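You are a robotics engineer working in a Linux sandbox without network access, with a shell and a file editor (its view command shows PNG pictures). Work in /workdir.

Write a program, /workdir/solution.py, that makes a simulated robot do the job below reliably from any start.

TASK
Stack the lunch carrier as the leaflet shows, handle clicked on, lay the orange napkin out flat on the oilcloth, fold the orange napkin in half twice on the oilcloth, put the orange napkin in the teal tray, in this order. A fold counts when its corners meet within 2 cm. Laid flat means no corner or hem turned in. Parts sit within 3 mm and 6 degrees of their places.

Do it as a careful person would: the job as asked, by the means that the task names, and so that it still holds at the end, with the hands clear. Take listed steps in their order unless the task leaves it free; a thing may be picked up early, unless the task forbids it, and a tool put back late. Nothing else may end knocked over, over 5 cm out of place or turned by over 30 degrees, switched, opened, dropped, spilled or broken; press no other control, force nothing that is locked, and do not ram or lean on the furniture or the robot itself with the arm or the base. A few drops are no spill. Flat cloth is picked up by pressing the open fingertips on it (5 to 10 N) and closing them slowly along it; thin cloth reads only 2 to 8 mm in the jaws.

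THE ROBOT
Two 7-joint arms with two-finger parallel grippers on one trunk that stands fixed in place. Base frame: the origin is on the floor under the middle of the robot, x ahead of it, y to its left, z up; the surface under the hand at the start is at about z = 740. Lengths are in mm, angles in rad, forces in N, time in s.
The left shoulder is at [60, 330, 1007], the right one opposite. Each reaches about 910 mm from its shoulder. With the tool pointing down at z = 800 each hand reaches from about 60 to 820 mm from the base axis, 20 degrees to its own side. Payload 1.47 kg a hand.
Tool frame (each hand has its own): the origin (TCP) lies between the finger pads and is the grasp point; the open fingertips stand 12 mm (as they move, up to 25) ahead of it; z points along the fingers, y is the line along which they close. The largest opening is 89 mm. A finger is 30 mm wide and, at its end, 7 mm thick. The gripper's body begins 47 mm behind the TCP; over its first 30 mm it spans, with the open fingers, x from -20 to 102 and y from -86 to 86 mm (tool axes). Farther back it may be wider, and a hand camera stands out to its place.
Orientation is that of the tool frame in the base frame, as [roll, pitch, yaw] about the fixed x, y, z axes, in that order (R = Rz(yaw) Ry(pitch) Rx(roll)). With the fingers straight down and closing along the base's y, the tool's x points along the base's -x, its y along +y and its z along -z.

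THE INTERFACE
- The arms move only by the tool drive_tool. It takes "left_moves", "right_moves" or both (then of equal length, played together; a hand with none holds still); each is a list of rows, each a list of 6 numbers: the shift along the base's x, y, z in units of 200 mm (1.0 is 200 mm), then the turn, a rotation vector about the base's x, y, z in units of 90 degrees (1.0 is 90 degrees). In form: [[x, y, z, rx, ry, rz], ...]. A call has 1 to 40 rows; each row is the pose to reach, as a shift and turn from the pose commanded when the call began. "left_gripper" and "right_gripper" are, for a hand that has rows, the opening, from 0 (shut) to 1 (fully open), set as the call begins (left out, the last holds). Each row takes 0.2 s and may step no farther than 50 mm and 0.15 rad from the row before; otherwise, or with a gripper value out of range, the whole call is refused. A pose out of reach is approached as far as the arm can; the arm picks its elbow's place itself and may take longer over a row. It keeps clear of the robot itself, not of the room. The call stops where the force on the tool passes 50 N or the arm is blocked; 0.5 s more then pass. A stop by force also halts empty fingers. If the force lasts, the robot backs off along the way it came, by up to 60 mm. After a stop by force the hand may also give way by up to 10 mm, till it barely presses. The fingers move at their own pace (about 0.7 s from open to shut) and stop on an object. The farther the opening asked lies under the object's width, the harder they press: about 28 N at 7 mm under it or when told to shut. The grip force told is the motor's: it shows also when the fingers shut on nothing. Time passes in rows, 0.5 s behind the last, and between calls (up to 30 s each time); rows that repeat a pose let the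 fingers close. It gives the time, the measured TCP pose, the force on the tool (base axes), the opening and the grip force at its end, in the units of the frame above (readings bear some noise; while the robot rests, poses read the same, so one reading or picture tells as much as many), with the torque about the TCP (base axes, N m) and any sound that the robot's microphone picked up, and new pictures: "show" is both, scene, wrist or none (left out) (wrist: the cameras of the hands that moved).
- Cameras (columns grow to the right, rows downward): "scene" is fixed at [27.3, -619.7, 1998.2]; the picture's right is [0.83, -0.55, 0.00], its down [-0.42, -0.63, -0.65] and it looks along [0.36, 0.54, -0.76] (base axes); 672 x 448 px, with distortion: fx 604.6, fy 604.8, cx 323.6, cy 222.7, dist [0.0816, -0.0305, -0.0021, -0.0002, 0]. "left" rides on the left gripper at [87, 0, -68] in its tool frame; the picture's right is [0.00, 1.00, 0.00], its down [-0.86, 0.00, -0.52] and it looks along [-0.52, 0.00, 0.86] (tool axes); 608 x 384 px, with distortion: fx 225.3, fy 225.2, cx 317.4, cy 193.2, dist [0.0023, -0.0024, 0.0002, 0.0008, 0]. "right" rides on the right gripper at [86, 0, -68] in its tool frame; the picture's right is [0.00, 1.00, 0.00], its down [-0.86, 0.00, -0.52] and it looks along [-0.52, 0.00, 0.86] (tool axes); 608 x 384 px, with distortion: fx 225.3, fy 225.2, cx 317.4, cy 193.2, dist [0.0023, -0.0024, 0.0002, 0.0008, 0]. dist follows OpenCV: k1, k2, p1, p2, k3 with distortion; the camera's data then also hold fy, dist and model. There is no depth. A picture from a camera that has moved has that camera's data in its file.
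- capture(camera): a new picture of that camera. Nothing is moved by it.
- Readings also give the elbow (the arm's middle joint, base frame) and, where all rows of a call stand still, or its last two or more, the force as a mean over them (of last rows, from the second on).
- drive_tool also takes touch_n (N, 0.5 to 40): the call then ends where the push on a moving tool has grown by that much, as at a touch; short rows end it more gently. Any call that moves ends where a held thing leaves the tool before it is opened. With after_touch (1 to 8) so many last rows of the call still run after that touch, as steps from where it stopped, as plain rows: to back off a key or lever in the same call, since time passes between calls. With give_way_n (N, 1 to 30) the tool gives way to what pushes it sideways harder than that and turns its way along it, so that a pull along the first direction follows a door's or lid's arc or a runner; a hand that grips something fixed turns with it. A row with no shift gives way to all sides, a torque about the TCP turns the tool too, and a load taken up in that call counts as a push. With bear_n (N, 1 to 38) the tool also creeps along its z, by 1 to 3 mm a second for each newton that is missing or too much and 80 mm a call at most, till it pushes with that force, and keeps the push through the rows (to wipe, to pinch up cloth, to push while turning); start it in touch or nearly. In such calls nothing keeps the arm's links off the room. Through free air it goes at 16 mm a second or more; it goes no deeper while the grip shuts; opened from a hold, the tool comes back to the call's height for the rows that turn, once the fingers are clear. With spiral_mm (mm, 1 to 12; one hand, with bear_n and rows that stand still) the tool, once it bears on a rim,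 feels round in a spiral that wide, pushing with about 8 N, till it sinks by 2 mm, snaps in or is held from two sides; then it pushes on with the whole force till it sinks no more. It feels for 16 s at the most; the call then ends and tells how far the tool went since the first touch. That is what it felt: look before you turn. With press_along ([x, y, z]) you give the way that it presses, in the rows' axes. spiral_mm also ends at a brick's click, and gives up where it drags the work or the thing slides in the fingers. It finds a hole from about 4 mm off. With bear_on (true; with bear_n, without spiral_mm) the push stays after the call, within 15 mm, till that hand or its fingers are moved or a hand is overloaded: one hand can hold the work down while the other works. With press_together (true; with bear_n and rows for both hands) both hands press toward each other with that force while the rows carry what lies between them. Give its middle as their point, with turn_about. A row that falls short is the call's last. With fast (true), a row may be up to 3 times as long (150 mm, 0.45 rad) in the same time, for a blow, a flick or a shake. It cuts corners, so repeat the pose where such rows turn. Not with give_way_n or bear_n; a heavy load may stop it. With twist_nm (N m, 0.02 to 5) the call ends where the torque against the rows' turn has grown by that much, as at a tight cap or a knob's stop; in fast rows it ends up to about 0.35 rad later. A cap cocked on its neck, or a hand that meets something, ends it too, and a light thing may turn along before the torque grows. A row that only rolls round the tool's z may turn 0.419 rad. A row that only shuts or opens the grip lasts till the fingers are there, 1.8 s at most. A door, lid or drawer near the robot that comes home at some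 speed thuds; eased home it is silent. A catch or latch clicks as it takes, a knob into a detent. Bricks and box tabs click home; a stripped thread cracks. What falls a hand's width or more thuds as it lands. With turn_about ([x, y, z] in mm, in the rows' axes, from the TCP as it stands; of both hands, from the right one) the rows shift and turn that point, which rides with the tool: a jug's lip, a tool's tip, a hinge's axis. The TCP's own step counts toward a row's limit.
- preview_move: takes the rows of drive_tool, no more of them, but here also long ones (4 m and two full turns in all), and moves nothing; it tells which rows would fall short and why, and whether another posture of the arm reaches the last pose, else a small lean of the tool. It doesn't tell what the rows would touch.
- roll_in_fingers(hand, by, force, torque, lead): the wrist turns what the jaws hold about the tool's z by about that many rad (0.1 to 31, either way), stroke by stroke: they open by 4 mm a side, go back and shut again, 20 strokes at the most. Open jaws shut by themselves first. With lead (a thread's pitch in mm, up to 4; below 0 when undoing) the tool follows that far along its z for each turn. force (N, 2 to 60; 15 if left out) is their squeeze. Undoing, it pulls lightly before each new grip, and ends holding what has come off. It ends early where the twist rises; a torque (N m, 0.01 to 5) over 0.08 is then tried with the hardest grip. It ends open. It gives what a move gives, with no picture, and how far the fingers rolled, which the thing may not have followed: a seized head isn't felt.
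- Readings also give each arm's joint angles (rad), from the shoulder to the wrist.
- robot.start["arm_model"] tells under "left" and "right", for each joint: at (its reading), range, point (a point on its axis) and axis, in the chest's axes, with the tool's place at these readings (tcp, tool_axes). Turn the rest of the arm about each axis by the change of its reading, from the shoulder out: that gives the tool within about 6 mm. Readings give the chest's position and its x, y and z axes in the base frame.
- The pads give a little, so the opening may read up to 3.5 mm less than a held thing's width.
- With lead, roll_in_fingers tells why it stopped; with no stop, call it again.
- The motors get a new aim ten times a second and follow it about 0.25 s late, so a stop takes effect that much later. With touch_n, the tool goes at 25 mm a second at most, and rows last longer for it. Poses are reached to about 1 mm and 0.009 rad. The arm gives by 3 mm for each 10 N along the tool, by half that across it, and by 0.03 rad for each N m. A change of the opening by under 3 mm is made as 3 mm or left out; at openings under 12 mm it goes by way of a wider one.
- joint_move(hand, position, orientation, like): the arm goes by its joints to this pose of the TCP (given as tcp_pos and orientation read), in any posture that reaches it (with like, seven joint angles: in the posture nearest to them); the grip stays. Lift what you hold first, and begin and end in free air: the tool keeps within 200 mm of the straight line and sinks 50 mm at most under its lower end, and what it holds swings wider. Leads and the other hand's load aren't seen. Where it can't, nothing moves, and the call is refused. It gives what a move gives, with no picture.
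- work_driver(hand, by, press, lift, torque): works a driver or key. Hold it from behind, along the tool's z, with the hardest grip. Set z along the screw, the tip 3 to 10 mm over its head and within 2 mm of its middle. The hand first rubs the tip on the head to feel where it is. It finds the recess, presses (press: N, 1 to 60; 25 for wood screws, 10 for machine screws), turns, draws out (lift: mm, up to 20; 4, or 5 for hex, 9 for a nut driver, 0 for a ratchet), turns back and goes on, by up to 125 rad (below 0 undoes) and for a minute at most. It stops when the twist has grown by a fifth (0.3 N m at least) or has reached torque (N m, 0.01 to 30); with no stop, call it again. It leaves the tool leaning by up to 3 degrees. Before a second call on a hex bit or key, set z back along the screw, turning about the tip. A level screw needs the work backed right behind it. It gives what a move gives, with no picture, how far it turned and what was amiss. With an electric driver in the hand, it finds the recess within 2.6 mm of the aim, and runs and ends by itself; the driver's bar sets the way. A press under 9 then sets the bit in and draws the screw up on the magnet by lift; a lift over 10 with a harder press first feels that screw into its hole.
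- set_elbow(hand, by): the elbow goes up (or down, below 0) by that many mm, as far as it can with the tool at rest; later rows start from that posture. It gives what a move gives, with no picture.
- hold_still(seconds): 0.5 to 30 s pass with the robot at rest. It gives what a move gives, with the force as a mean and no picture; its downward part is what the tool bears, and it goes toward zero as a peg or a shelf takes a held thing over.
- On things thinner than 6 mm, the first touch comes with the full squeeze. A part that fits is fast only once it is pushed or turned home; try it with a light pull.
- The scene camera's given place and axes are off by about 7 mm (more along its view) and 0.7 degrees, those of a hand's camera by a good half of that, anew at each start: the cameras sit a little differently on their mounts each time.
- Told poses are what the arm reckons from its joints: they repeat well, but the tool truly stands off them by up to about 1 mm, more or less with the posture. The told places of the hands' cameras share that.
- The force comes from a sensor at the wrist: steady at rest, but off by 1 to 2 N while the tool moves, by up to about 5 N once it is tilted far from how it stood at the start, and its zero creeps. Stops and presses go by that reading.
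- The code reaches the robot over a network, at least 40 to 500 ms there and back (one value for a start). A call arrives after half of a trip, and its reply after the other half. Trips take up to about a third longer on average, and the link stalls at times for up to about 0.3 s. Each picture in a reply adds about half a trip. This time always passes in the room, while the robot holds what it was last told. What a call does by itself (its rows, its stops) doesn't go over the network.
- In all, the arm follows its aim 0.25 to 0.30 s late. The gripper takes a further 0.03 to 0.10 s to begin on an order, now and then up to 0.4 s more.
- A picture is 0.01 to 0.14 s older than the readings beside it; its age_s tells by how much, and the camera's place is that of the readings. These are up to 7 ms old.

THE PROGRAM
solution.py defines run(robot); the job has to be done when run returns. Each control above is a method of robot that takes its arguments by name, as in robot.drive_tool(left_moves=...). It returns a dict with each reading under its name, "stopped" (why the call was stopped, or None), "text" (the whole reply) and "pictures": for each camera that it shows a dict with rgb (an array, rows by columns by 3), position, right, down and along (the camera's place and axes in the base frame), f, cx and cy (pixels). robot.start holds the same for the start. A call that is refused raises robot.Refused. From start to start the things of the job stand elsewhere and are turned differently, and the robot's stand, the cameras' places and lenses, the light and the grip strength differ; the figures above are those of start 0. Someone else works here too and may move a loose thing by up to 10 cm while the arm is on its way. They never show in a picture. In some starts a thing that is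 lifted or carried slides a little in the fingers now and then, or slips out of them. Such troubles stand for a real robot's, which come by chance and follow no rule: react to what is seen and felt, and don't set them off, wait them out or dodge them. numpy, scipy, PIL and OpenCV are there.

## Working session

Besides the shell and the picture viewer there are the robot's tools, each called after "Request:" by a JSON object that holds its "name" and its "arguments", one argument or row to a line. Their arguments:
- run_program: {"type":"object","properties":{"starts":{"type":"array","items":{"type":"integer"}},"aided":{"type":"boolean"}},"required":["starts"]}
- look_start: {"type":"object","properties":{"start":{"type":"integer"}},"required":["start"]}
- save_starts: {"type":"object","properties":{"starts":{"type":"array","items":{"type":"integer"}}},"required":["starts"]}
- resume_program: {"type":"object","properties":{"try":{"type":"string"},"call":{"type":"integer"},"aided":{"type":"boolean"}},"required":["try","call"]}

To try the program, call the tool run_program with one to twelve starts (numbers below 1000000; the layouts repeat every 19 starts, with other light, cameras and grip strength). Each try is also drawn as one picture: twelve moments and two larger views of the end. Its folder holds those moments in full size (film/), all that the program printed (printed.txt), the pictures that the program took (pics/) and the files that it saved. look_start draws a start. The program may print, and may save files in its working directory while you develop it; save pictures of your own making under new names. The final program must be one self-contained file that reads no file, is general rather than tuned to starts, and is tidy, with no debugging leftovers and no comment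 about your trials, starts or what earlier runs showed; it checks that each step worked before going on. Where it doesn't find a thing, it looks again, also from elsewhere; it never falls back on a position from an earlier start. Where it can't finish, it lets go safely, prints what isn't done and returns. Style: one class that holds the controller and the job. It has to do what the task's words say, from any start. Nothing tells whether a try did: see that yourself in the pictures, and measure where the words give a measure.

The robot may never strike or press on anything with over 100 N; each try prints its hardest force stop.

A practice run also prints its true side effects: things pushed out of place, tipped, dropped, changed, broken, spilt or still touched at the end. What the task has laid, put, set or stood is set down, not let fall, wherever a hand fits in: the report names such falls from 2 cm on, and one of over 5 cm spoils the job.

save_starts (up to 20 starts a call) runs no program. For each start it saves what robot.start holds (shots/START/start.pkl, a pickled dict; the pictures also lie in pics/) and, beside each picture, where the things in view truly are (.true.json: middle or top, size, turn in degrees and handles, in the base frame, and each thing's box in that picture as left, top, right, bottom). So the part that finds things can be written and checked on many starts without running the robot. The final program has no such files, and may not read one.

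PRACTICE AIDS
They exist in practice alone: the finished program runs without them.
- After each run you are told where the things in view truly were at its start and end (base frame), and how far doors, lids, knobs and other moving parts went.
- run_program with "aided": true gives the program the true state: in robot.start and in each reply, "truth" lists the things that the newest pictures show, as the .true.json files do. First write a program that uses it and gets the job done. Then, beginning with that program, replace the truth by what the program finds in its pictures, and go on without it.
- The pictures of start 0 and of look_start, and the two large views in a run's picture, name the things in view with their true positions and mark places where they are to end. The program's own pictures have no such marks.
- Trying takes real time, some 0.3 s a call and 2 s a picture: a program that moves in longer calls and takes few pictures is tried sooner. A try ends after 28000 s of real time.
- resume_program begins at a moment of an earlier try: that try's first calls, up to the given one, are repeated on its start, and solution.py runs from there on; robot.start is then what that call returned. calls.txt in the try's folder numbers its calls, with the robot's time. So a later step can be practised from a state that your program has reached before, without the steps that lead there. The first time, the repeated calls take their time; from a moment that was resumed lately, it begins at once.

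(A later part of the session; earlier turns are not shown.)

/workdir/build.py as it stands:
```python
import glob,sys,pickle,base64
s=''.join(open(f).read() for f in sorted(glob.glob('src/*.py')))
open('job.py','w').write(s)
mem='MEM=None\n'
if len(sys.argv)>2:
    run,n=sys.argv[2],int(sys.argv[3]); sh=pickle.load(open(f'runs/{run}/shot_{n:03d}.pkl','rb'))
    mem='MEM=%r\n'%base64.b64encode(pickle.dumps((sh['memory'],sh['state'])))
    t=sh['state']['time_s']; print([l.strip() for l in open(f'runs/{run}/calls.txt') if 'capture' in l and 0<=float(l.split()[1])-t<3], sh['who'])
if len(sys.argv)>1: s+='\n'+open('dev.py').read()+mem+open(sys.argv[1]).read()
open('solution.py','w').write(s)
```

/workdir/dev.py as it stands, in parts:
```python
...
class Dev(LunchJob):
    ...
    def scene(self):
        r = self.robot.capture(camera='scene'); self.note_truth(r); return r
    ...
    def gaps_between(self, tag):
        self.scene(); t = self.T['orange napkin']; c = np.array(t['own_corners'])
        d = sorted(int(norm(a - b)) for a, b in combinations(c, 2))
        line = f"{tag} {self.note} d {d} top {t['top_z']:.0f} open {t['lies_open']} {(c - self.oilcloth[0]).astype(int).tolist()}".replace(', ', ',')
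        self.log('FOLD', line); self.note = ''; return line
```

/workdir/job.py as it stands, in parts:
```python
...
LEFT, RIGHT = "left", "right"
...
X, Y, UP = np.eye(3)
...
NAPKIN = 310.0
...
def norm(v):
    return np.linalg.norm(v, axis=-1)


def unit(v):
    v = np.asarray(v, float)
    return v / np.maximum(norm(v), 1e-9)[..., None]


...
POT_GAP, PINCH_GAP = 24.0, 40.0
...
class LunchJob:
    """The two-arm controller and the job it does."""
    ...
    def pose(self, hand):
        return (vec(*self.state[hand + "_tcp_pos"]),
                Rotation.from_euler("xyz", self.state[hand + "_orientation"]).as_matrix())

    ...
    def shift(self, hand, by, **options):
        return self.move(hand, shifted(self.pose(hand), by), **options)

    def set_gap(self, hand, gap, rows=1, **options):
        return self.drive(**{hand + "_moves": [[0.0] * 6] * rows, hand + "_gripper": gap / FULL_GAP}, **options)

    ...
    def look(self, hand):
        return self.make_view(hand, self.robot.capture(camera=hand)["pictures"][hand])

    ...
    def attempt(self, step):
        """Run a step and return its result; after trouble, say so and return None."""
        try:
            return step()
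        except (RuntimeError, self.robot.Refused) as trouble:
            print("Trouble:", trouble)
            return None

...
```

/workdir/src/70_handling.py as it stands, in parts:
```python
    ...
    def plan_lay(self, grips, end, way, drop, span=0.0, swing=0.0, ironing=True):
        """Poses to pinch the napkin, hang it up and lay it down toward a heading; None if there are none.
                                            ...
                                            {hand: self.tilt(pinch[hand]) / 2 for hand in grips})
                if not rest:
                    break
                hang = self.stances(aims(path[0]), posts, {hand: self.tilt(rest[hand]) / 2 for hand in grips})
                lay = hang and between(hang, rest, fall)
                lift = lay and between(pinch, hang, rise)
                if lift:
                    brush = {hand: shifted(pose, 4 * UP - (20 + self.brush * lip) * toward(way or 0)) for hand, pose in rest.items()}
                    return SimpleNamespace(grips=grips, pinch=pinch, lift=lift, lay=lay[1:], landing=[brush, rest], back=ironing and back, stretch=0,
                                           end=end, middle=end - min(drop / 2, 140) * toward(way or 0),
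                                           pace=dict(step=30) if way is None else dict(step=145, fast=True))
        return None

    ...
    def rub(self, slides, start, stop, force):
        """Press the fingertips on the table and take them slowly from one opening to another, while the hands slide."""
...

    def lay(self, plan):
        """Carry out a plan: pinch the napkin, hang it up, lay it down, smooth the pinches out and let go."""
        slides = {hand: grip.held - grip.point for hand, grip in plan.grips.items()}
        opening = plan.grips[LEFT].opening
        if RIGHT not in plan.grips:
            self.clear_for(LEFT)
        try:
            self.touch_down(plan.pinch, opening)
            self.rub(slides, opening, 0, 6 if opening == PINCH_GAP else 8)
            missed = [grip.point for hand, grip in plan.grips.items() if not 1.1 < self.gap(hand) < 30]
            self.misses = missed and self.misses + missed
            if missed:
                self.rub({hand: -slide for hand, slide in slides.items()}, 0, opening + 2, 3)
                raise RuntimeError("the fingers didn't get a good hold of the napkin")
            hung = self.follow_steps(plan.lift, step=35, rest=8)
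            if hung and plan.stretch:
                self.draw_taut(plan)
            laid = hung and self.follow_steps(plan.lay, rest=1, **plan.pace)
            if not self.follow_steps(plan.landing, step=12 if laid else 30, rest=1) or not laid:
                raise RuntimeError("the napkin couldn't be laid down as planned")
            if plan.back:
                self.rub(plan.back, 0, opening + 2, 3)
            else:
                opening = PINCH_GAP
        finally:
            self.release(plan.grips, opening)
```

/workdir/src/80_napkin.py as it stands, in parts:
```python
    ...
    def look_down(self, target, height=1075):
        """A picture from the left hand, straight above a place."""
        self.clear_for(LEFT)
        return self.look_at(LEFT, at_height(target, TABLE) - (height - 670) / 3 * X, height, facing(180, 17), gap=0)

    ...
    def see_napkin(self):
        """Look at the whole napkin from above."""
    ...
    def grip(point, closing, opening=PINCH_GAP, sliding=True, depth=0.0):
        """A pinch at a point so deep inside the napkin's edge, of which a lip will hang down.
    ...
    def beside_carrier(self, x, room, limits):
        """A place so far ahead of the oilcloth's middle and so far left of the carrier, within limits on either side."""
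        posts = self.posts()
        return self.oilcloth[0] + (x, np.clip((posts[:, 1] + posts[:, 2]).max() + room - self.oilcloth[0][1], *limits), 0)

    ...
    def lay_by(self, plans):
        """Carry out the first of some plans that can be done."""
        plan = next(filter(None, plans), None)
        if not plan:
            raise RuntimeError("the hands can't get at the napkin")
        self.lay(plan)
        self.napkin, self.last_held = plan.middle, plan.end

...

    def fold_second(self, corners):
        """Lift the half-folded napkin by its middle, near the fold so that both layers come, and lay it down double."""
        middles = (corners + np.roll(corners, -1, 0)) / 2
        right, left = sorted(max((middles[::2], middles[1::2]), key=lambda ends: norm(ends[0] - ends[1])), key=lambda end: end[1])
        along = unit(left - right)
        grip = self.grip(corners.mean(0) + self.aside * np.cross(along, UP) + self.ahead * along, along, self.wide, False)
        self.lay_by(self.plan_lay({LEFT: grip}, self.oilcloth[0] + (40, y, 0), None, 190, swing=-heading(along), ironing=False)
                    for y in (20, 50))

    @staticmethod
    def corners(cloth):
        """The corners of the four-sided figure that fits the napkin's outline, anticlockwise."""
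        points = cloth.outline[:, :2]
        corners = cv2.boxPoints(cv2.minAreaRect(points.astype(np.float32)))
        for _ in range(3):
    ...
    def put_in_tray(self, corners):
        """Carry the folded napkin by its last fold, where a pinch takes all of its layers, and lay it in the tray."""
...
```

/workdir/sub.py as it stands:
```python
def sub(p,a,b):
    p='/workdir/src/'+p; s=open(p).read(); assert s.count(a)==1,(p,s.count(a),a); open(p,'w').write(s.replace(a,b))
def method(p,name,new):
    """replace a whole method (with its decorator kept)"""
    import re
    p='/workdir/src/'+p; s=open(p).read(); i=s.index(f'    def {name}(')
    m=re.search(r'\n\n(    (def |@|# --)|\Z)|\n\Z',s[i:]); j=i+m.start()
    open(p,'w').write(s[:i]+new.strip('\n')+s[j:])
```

View /workdir/tmp/a.png

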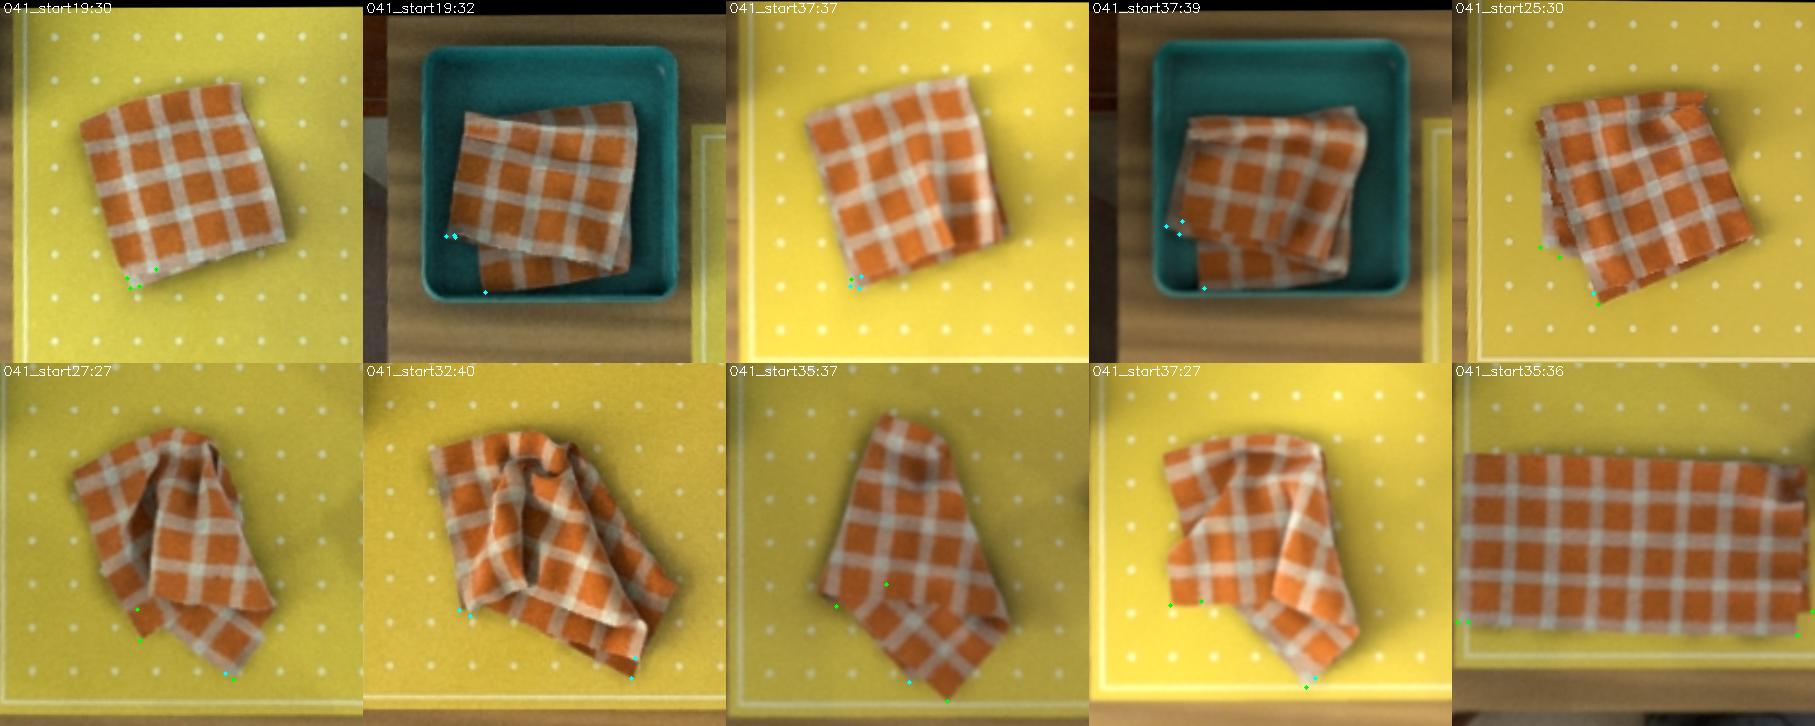

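```bash
cd /workdir; cat > e1.py <<'E'
from sub import *
sub('70_handling.py','''            self.rub(slides, opening, 0, 6 if opening == PINCH_GAP else 8)
''','''            if plan.tent:
                self.catch_tent()
            else:
                self.rub(slides, opening, 0, 6)
''')
sub('70_handling.py','back=ironing and back, stretch=0,','back=ironing and back, stretch=0, tent=False,')
sub('70_handling.py','''    def lay(self, plan):''','''    def catch_tent(self):
        """The left hand pinches two layers where a fold joins them and raises a tent; the right one closes on that."""
        self.shift(RIGHT, self.hover * UP, gap=self.wide)
        self.rub({LEFT: 0 * X}, PINCH_GAP, 0, 6)
        self.shift(LEFT, self.tent * UP, step=10, rest=3)
        self.peek()
        for gap in (40, 20, 0):
            self.set_gap(RIGHT, gap)

    def lay(self, plan):''')
method('80_napkin.py','fold_second','''
    def fold_second(self, corners):
        """Lift the half-folded napkin by the ends of its short middle line, and lay it down double."""
        middles = (corners + np.roll(corners, -1, 0)) / 2
        hems, fold = sorted(min((middles[::2], middles[1::2]), key=lambda ends: norm(ends[0] - ends[1])), key=lambda end: end[0])
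        along = unit(fold - hems)
        grips = {RIGHT: self.grip(hems + self.inset * along, np.cross(UP, along), sliding=False),
                 LEFT: self.grip(fold - self.aside * along, np.cross(UP, along), sliding=False)}
        plan = self.plan_lay(grips, self.beside_carrier(10, 215, (0, 25)), None, NAPKIN / 2, norm(grips[LEFT].point - grips[RIGHT].point),
                             ironing=False)
        if plan:
            plan.tent = True
        self.lay_by([plan])
''')
E
python e1.py; cat > x_f2.py <<'E'
def run(robot):
    j=Dev(robot)
    for k,v in {**vars(LunchJob(robot)),**vars(j),**VAR}.items(): setattr(j,k,v)
    fs=j.follow_steps
    def corners(tag):
        j.scene(); c=np.array(j.T['orange napkin']['own_corners']); print(tag,(c-c.mean(0)).round().astype(int).tolist(),(c.mean(0)-j.pose(LEFT)[0]).round(),j.gap(LEFT),j.gap(RIGHT))
    def follow(steps,**o):
        r=fs(steps,**o)
        if o.get('rest')==8 or o.get('step')==12: corners('hang' if o.get('rest')==8 else 'down')
        return r
    j.follow_steps=follow; j.peek=lambda:(j.look(RIGHT),j.look(LEFT),corners('tent'))
    c=j.see_napkin(); j.attempt(lambda:j.fold_second(j.corners(c))); print(j.gaps_between('f2'))
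    c=j.see_napkin(); j.attempt(lambda:j.put_in_tray(j.corners(c))); print(j.gaps_between('tray')); j.look_down(j.tray[0],1050)
VAR=dict(aside=25,inset=25,hover=8,wide=66,tent=45,tray_gap=40,tray_inset=-14,tray_corner=False)
E
python build.py x_f2.py 029_start6 2
```

```text
['221 366.2 s capture'] see_napkin/look_down/look_at
```

Request:
{"name": "resume_program", "arguments": {
  "try": "029_start6",
  "call": 221,
  "aided": true
}}

```text
start 6: the program ran to its end; ended at 417 s after 35 calls; force stops 0; side effects: none; picture: runs/042_start6/film.png
truly, at the start (base frame, mm): lunch carrier middle [548.0, -13.0, 835.0], turned -88.0 degrees; red lunch pot middle [391.0, -13.0, 767.0], turned -91.0 degrees; yellow lunch pot middle [700.0, -21.0, 767.0], turned -85.0 degrees; carrier lid middle [385.0, -178.0, 754.0], turned -93.0 degrees; lunch spoon middle [677.0, -214.0, 746.0], turned 94.0 degrees; carrier handle middle [663.0, -146.0, 755.0], turned 8.0 degrees; orange napkin middle [472.0, 577.0, 762.0], its own corners [[507.0, 579.0, 741.0], [477.0, 460.0, 741.0], [522.0, 566.0, 766.0], [403.0, 708.0, 754.0]], 20% lying open; oilcloth top [540.0, 270.0, 740.0], turned -90.0 degrees; lunch tray top [690.0, 590.0, 744.0], turned -90.0 degrees; red stave middle [568.0, -317.0, 814.0], turned -90.0 degrees; blue stave middle [614.0, -317.0, 814.0], turned -90.0 degrees
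truly, at the end (base frame, mm): lunch carrier middle [548.0, -13.0, 835.0], turned -88.0 degrees; red lunch pot middle [391.0, -13.0, 767.0], turned -91.0 degrees; yellow lunch pot middle [700.0, -21.0, 767.0], turned -85.0 degrees; carrier lid middle [385.0, -178.0, 754.0], turned -93.0 degrees; lunch spoon middle [677.0, -214.0, 746.0], turned 94.0 degrees; carrier handle middle [663.0, -146.0, 755.0], turned 8.0 degrees; orange napkin middle [666.0, 583.0, 753.0], its own corners [[582.0, 636.0, 780.0], [584.0, 624.0, 775.0], [588.0, 521.0, 745.0], [593.0, 532.0, 746.0]], 31% lying open; oilcloth top [540.0, 270.0, 740.0], turned -90.0 degrees; lunch tray top [690.0, 590.0, 744.0], turned -90.0 degrees; white stave middle [568.0, -473.0, 814.0], turned -90.0 degrees; blue stave middle [568.0, -395.0, 814.0], turned -90.0 degrees; tension hoop middle [444.0, -383.0, 748.0], turned -60.0 degrees; white stave middle [614.0, -395.0, 814.0], turned -90.0 degrees; red stave middle [568.0, -317.0, 814.0], turned -90.0 degrees; teal tray middle [690.0, 590.0, 755.0], turned -90.0 degrees; blue stave middle [614.0, -317.0, 814.0], turned -90.0 degrees
f2  !the right arm can't reach its goal: it found no way there; n d [4,11,308,311,316,319] top 756 open 0.5 [[-111,176,1],[-118,168,4],[-121,-142,1],[-118,-139,1]]
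hang [[-9, 58, -2], [-6, 52, 2], [6, -58, 0], [8, -52, 0]] [   9.   -5. -208.] 2.1 43.3
down [[-5, 58, 18], [-3, 46, 13], [1, -57, -17], [6, -46, -15]] [-160.   -3.  -15.] 2.1 43.3
tray  l2.1/0 d [12,13,96,107,109,120] top 780 open 0.31 [[42,366,40],[44,354,35],[48,251,5],[53,262,6]]
```

```bash
cd /workdir; ls; wc -l src/*.py; cat src/00_head.py src/10_motion.py
```

```text
bak
build.py
cal0.py
cal1.py
cal2.py
core.py
dev.py
e1.py
exp.py
exp_base.py
fk.py
geo.py
job.py
lg
lib0.py
meas.py
off.py
pics
runs
shots
solution.py
src
start0
sub.py
t1.py
t10.py
t2.py
t3.py
t4.py
t5.py
t6.py
t7.py
t8.py
t9.py
tl.py
tmp
x_f2.py
x_par.py
   258 src/00_head.py
   177 src/10_motion.py
   212 src/20_camera.py
    66 src/30_edges.py
   195 src/40_parts.py
   322 src/50_carrier.py
   151 src/60_cloth.py
   253 src/70_handling.py
   238 src/80_napkin.py
    24 src/90_run.py
  1896 total
"""Stack the lunch carrier, then spread the napkin, fold it twice and lay it in the tray.

Lengths are in mm and angles in degrees unless a name says otherwise. A pose is a pair
(position, rotation matrix) in the base frame.
"""
from functools import lru_cache
from itertools import combinations, islice, product
from types import SimpleNamespace

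import cv2
import numpy as np
from scipy import ndimage
from scipy.optimize import least_squares
from scipy.spatial.transform import Rotation

LEFT, RIGHT = "left", "right"
OTHER = {LEFT: RIGHT, RIGHT: LEFT}
X, Y, UP = np.eye(3)
TABLE, TABLE_EDGE = 740.0, 300.0

# The robot.
SHOULDER = {LEFT: np.array([60.0, 330.0, 1007.0]), RIGHT: np.array([60.0, -330.0, 1007.0])}
ARM_LENGTH, FOREARM, WRIST_OFFSET, WRIST_BULGE, TOOL_LENGTH = 648.0, 351.0, 76.0, 62.0, 247.0
FULL_GAP, FINGER_HALF_WIDTH = 89.0, 14.0
DOWN = np.diag([-1.0, 1.0, -1.0])
CAMERA_PLACE = np.array([86.5, 0.0, -68.0])
CAMERA_ALONG = np.array([-0.518, 0.0, 0.855])
SAFE_HEIGHT = 1005.0

# The things of the job.
OILCLOTH_HALF = np.array([200.0, 190.0])
DOT_PITCH = np.array([40.0, 38.0])
POT_RADIUS, POT_HEIGHT, RIM_RADIUS = 55.5, 54.0, 53.3
ROD_OFFSET, ROD_HEIGHT = 68.0, 191.0
SOCKET_OFFSET, SOCKET_HEIGHT = 80.0, 45.0
TIER, HANDLE_FOOT, SPOON_FOOT = 48.0, 177.0, 4.0
# The napkin's plaid: squares to a side, their size and pitch, and how far the outer ones lie from a hem.
NAPKIN = 310.0
SQUARES, SQUARE, PLAID_PITCH, HEM_MARGINS = 8, 27.0, 38.8, np.array([13.8, 24.0])
CARRIER, RED, YELLOW, LID, HANDLE, SPOON = "carrier", "red pot", "yellow pot", "lid", "handle", "spoon"

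# How the inside of an edge differs from its outside.
ANY, DARK, REDDISH, GREEN = range(4)


def vec(*values):
    return np.array(values, float)


def norm(v):
    return np.linalg.norm(v, axis=-1)


def unit(v):
    v = np.asarray(v, float)
    return v / np.maximum(norm(v), 1e-9)[..., None]


def at_height(point, z):
    return vec(point[0], point[1], z)


def heading(v):
    return np.degrees(np.arctan2(v[1], v[0]))


def toward(angle):
    return vec(np.cos(np.radians(angle)), np.sin(np.radians(angle)), 0.0)


def wrap(value, period=360.0):
    return (value + period / 2) % period - period / 2


def turn(axis, angle):
    return Rotation.from_rotvec(unit(axis) * np.radians(angle)).as_matrix()


def facing(yaw, pitch=0.0):
    """Tool pointing down, its camera looking toward yaw; pitch tips the fingers to the camera's side."""
    return turn(UP, yaw) @ turn(Y, pitch) @ DOWN


def axes(z, x):
    """Rotation with the given z axis and an x axis as near to x as it can be."""
    y = unit(np.cross(z, x))
    return np.column_stack([np.cross(y, unit(z)), y, unit(z)])


def apply(pose, points):
    return np.asarray(points, float) @ pose[1].T + pose[0]


def chain(a, b):
    return apply(a, b[0]), a[1] @ b[1]


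def inverse(pose):
    return -pose[1].T @ pose[0], pose[1].T


def shifted(pose, by):
    return pose[0] + by, pose[1]


def nudged(pose, change):
    """The pose after a shift (first three values) and a turn in rad (last three) along its own axes."""
    return chain(pose, (change[:3], Rotation.from_rotvec(change[3:]).as_matrix()))


def angle_between(a, b):
    return np.degrees(Rotation.from_matrix(a @ b.T).magnitude())


def box_corners(xs, ys, zs):
    return np.array([(x, y, z) for x in xs for y in ys for z in zs], float)


def grid(xs, ys, z):
    return np.stack(np.broadcast_arrays(np.asarray(xs, float)[:, None], np.asarray(ys, float)[None, :], z), -1)


def edge_rows(points, tangents, tube=0.0, section=(0, 0), contrast=ANY, end=(0, 0, 0)):
    """Samples of an edge; seen from above, its outside lies to the right of the tangent.

    The edge may be the outline of a bar with a rounding radius (tube) and a half width and height (section).
    The edge across a bar's end gives the way that the end faces.
    """
    tangents = tangents + 0 * points
    up = np.where(abs(tangents[:, 2:]) > 0.9, Y, UP)
    return np.column_stack([points, tangents, section[0] * np.cross(tangents, up), section[1] * up,
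                            np.tile([*end, tube, contrast], (len(points), 1))])


def ring(radius, count):
    return radius * np.array([toward(angle) for angle in np.arange(count) * 360 / count])


def circle_edge(centre, radius, count, sense=1, **profile):
    return edge_rows(centre + ring(radius, count), np.cross(UP, ring(sense, count)), **profile)


def line_edge(start, stop, count, **profile):
    return edge_rows(np.linspace(start, stop, 2 * count + 1)[1::2], unit(np.subtract(stop, start)), **profile)


def both_sides(start, stop, count, **profile):
    return np.vstack([line_edge(start, stop, count, **profile), line_edge(stop, start, count, **profile)])


def shape(*edges, body_height=-np.inf):
    """The edges of a part in its own frame; a pot-wide body of this height may hide some."""
    return SimpleNamespace(edges=np.vstack(edges), body_height=body_height)


def rim_edges(foot):
    return np.vstack([circle_edge((foot + 52.8) * UP, RIM_RADIUS, 48, sense, section=(1.45, 1.1), contrast=DARK)
                      for sense in (1, -1)])


def ear_edges(z):
    """The two flat ears that take the rods, along x."""
    corners = vec((59, -11, 0), (79, -11, 0), (79, 11, 0), (59, 11, 0))
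    return np.vstack([line_edge(side * a + z * UP, side * b + z * UP, 8)
                      for side in (1, -1) for a, b in zip(corners, corners[1:])])


def rod_edges(z):
    """The topmost ears, at a height, and the rods above them."""
    rods = [both_sides((x, 0, z + 12), (x, 0, ROD_HEIGHT - 12), int((ROD_HEIGHT - z) / 10), tube=3)
            for x in (ROD_OFFSET, -ROD_OFFSET)]
    return np.vstack(rods + [ear_edges(z)])


def knob_edges(foot):
    return circle_edge((foot + 26) * UP, 8.8, 12, tube=2, contrast=DARK)


def disc_edges(foot):
    return circle_edge((foot + 7.6) * UP, 55.2, 48, tube=1)


def bar_edges(foot):
    """The handle's bar, along x; the caps under it end at its foot."""
    middle, profile = (foot + 22) * UP, dict(tube=4.5, contrast=REDDISH)
    ends = [line_edge(middle + 72.5 * x - 4 * along, middle + 72.5 * x + 4 * along, 8, section=(0, 3.3), end=x, **profile)
            for x in (X, -X) for along in (Y, UP)]
    return np.vstack(ends + [both_sides(middle - 72 * X, middle + 72 * X, 24, section=(4.2, 3.3), **profile)])


def grip_edges():
    """The spoon's green grip, which rises along z from its end."""
    ends = [line_edge(4 * UP - 2 * along, 4 * UP + 2 * along, 5, tube=4, contrast=GREEN, end=-UP) for along in (X, Y)]
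    return np.vstack(ends + [both_sides(6 * UP, 82 * UP, 20, tube=6, contrast=GREEN)])


def bowl_edges():
    """The rim of the spoon's bowl, which is wide along x and hollow toward -y."""
    flat = vec((16, 0, 0), (0, 0, 24), (0, 0, 0))
    return edge_rows(ring(1, 24) @ flat + (0, -1, 128), unit(np.cross(UP, ring(1, 24)) @ flat))


RIM = shape(rim_edges(0))
EARS = shape(ear_edges(45.6), body_height=POT_HEIGHT)
POT = shape(RIM.edges, EARS.edges, *[circle_edge(vec(x, 0, 45.6), 4, 8) for x in (ROD_OFFSET, -ROD_OFFSET)],
            body_height=POT_HEIGHT)
DISC, KNOB = shape(disc_edges(0)), shape(knob_edges(0))
SOCKET = shape(circle_edge(vec(0, SOCKET_OFFSET, SOCKET_HEIGHT), 7.5, 16, contrast=DARK))
BAR, GRIP = shape(bar_edges(0)), shape(grip_edges())
SHAPES = {RED: POT, YELLOW: POT, LID: shape(DISC.edges, KNOB.edges), HANDLE: BAR,
          SPOON: shape(GRIP.edges, bowl_edges())}

# Convex pieces that cover what a held part hides from the camera.
POT_BULK = [np.vstack([ring(POT_RADIUS, 24) + z * UP for z in (0, POT_HEIGHT)]),
            box_corners((-79, 79), (-11, 11), (43, 46))]
BULK = {RED: POT_BULK, YELLOW: POT_BULK, LID: [SHAPES[LID].edges[:, :3]],
        HANDLE: [box_corners((-77, 77), (-9, 9), (0, 30))],
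        SPOON: [box_corners((-6, 6), (-6, 6), (0, 104)), box_corners((-16, 16), (-6, 8), (104, 152))]}

# How far a part may be off along and about its own axes when its pose is fitted.
ON_TABLE = (20, 20, 0.3, 0.02, 0.02, 10)
IN_PINCH = (3, 3, 3, 4, 4, 3)

POT_GAP, PINCH_GAP = 24.0, 40.0
TRAY_HALF, TRAY_HEIGHT, TRAY_FLOOR = 110.0, 30.0, 4.0
# Shares of the way along and of the way down, as hanging cloth is laid.
HEADROOM = 35.0
LAY_PATH = ((0, 0), (0.2, 0.05), (0.45, 0.28), (0.72, 0.62), (0.92, 0.9), (1.0, 1.0))
SPOON_WATCH = vec(450, -10, 1010), facing(270, 90)
CALIBRATION_VIEWS = {
    LEFT: [(60, -70, 200, 20), (-90, -30, 280, 10), (0, 110, 110, 20), (0, 0, 250, 10), (-40, 40, 160, 20)],
    RIGHT: [(20, -130, 170, 20), (-150, 20, 110, 15), (-130, -130, 260, 20), (-60, -90, 150, 0), (-60, -90, 230, 20)]}
SEARCH_VIEWS = [(570, -100, 180), (440, -20, 110), (650, -150, 200), (430, -150, 180), (560, 80, 150), (450, 150, 220)]


class LunchJob:
    """The two-arm controller and the job it does."""

    def __init__(self, robot):
        self.robot = robot
        self.state = dict(robot.start)
        self.mount = {LEFT: np.zeros(6), RIGHT: np.zeros(6)}
        self.oilcloth = None
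        self.sound = ""
        self.aim = {}
        self.parts = {}
        self.stack = [CARRIER]
        self.held = {LEFT: None, RIGHT: None}
        self.clicked = False
        self.napkin = None
        self.tray = None
        self.misses = []
        self.last_held = None
        self.chance = np.random.default_rng(0)
        self.stalls, self.widest = 0, 0.0
        self.wide, self.aside, self.ahead, self.brush, self.deep, self.flip = 60, 28, 0, 0.7, 45, False
        self.tray_gap, self.tray_inset, self.tray_corner = 50, 8, False

    # ---------------------------------------------------------------- moving the arms

    def pose(self, hand):
        return (vec(*self.state[hand + "_tcp_pos"]),
                Rotation.from_euler("xyz", self.state[hand + "_orientation"]).as_matrix())

    def gap(self, hand):
        return self.state[hand + "_finger_gap"]

    def force(self, hand):
        return vec(*self.state[hand + "_ft_force"])

    @staticmethod
    def tip_length(gap):
        """How far the fingertips stand ahead of the TCP at this opening."""
        return np.sqrt(55.0 ** 2 - (gap / 2 - 9) ** 2) - 30

    @staticmethod
    def lean_and_twist(rotation):
        """Split a tool rotation into a lean from straight down (rotation vector) and a twist, in rad."""
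        axis = np.cross(-UP, rotation[:, 2])
        lean = unit(axis) * np.arctan2(norm(axis), -rotation[2, 2])
        rest = Rotation.from_rotvec(-lean).as_matrix() @ rotation @ DOWN
        return lean, np.arctan2(rest[1, 0], rest[0, 0])

    @staticmethod
    def wrist(hand, pose):
        """Where the forearm ends when the tool has this pose."""
        along = pose[1][:, 2]
        flange = pose[0] - TOOL_LENGTH * along
        back = SHOULDER[hand] - flange
        return flange + WRIST_OFFSET * unit(back - (back @ along) * along)

    def spare_reach(self, hand, pose):
        return ARM_LENGTH - norm(self.wrist(hand, pose) - SHOULDER[hand])

    def spare_twist(self, hand, pose):
        """Roughly how many degrees the last joint stays from its stops at this pose."""
        twist = np.degrees(self.lean_and_twist(pose[1])[1])
        return abs(wrap(twist - heading(pose[0] - SHOULDER[hand])))

    def tracks(self, goals, step, other_way=False):
        """Cut the hands' lists of poses into rows, turning each wrist the way that its last joint should allow."""
        legs = {}
        for hand, poses in goals.items():
            position, rotation = self.pose(hand)
            lean, twist = self.lean_and_twist(rotation)
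            last_joint = self.state[hand + "_joint angles"][6] * (1 if hand == RIGHT else -1)
            middle = twist + last_joint - np.radians(heading(position - SHOULDER[hand]))
            legs[hand] = [np.r_[position, lean, twist]]
            for position, rotation in poses:
                lean, new = self.lean_and_twist(rotation)
                near = twist + wrap(new - twist, 2 * np.pi)
                centre = middle + np.radians(heading(position - SHOULDER[hand]))
                if abs(near - twist) > 0.3:
                    near = centre + wrap(new - centre, 2 * np.pi)
                    near -= other_way * 2 * np.pi * np.sign(near - twist)
                twist = near
                legs[hand].append(np.r_[position, lean, twist])
        rows = {hand: [] for hand in goals}
        for k in range(len(next(iter(goals.values())))):
            changes = {hand: leg[k + 1] - leg[k] for hand, leg in legs.items()}
            count = 1 + int(max(max(norm(d[:3]) / step, (norm(d[3:6]) + abs(d[6])) / max(0.13, step / 350))
                                for d in changes.values()))
            for hand, change in changes.items():
                for q in legs[hand][k] + np.arange(1, count + 1)[:, None] / count * change:
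                    rotation = Rotation.from_rotvec(q[3:6]) * Rotation.from_rotvec(q[6] * UP)
                    rows[hand].append((q[:3], rotation.as_matrix() @ DOWN))
        return rows

    def commanded(self, hand):
        """The pose that the next rows will count from."""
        return self.aim[hand] if hand in self.aim and self.error(hand, self.aim[hand]) < 3 else self.pose(hand)

    def drive(self, **arguments):
        reply = self.robot.drive_tool(**arguments)
        self.state.update(reply)
        self.sound = str(reply.get("heard", ""))
        if reply["stopped"] or "bear_n" in arguments:
            self.aim.clear()
        return reply["stopped"]

    @staticmethod
    def as_rows(origin, track):
        return np.array([np.r_[(p - origin[0]) / 200, Rotation.from_matrix(r @ origin[1].T).as_rotvec() / (np.pi / 2)]
                         for p, r in track])

    def can_follow(self, hand, poses, other_way=False):
        """Ask the robot whether an arm could follow these poses."""
        track = self.tracks({hand: poses}, 45, other_way)[hand]
        rows = self.as_rows(self.commanded(hand), track[::-(len(track) // 40 + 1)][::-1])
        try:
            return "every row is in reach" in self.robot.preview_move(**{hand + "_moves": rows.tolist()})["text"]
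        except self.robot.Refused:
            return False

    def move_both(self, goals, gaps=None, step=45.0, rest=0, other_way=False, **options):
        """Lead the hands through their poses together; returns why the motion stopped early, or None."""
        tracks = {hand: rows + rows[-1:] * rest for hand, rows in self.tracks(goals, step, other_way).items()}
        origin = {hand: self.commanded(hand) for hand in goals}
        arguments = {hand + "_gripper": float(np.clip(gap / FULL_GAP, 0, 1)) for hand, gap in (gaps or {}).items()}
        while any(tracks.values()):
            rows = {hand: self.as_rows(origin[hand], track[:40]) for hand, track in tracks.items()}
            count = min(int(np.cumprod(norm(r[:, 3:]) < 1.6).sum()) for r in rows.values())
            stopped = self.drive(**{hand + "_moves": r[:count].tolist() for hand, r in rows.items()},
                                 **arguments, **options)
            if stopped:
                return stopped
            origin = {hand: track[count - 1] for hand, track in tracks.items()}
            self.aim.update(origin)
            tracks = {hand: track[count:] for hand, track in tracks.items()}
        return None

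    def move(self, hand, *poses, gap=None, **options):
        return self.move_both({hand: poses}, None if gap is None else {hand: gap}, **options)

    def shift(self, hand, by, **options):
        return self.move(hand, shifted(self.pose(hand), by), **options)

    def set_gap(self, hand, gap, rows=1, **options):
        return self.drive(**{hand + "_moves": [[0.0] * 6] * rows, hand + "_gripper": gap / FULL_GAP}, **options)

    def error(self, hand, pose):
        """Distance from a pose, with each degree counted as 2 mm."""
        here = self.pose(hand)
        return max(norm(here[0] - pose[0]), 2 * angle_between(here[1], pose[1]))

    def settle(self, hand, pose, tolerance=1.0):
        """Close in on a pose in free air."""
        for _ in range(3):
            if self.error(hand, pose) < tolerance:
                break
            self.move(hand, pose, step=20, rest=1)

    def within_reach(self, hand, pose):
        """The pose, drawn toward the shoulder as far as the arm needs."""
        inward = unit(at_height(SHOULDER[hand] - pose[0], 0))
        for _ in range(60):
            if self.spare_reach(hand, pose) > 6:
                break
            pose = shifted(pose, 4 * inward)
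        return pose

    def column(self, hand, pose, height):
        """Poses that rise from a pose to a height, as steeply as the arm's reach allows."""
        levels = np.linspace(pose[0][2], height, int(max(height - pose[0][2], 0) / 43) + 2)[1:]
        return [self.within_reach(hand, (at_height(pose[0], z), pose[1])) for z in levels if z > pose[0][2] + 1]

    def go(self, hand, *poses, **options):
        """Move through free air; anything that stops the arm is an error."""
        stopped = self.move(hand, *poses, **options)
        if stopped:
            raise RuntimeError(f"the {hand} arm was stopped: {stopped}")

    def travel(self, hand, pose, height=SAFE_HEIGHT, **options):
        """Go to a pose by way of a height that clears everything on the table."""
        poses = self.column(hand, self.pose(hand), height) + self.column(hand, pose, height)[::-1] + [pose]
        turning = angle_between(pose[1], self.pose(hand)[1]) > 20
        other_way = turning and not self.can_follow(hand, poses) and self.can_follow(hand, poses, True)
        self.go(hand, *poses, rest=2, other_way=other_way, **options)
        if self.error(hand, pose) > 8:
            self.rearrange(hand, pose)

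    def rearrange(self, hand, pose):
        """Let the arm take another posture for a pose in free air that it fell short of."""
        if min(pose[0][2], self.pose(hand)[0][2]) < TABLE + 110:
            raise RuntimeError(f"the {hand} arm is too low to take another posture")
        try:
            self.state.update(self.robot.joint_move(
                hand=hand, position=pose[0].tolist(), orientation=Rotation.from_matrix(pose[1]).as_euler("xyz").tolist()))
        except self.robot.Refused as reason:
            raise RuntimeError(f"the {hand} arm can't reach its goal: {reason}") from None

    def park(self, hand):
        side = np.sign(SHOULDER[hand][1])
        self.travel(hand, (vec(420, 480 * side, SAFE_HEIGHT + 20), facing(180)))
```

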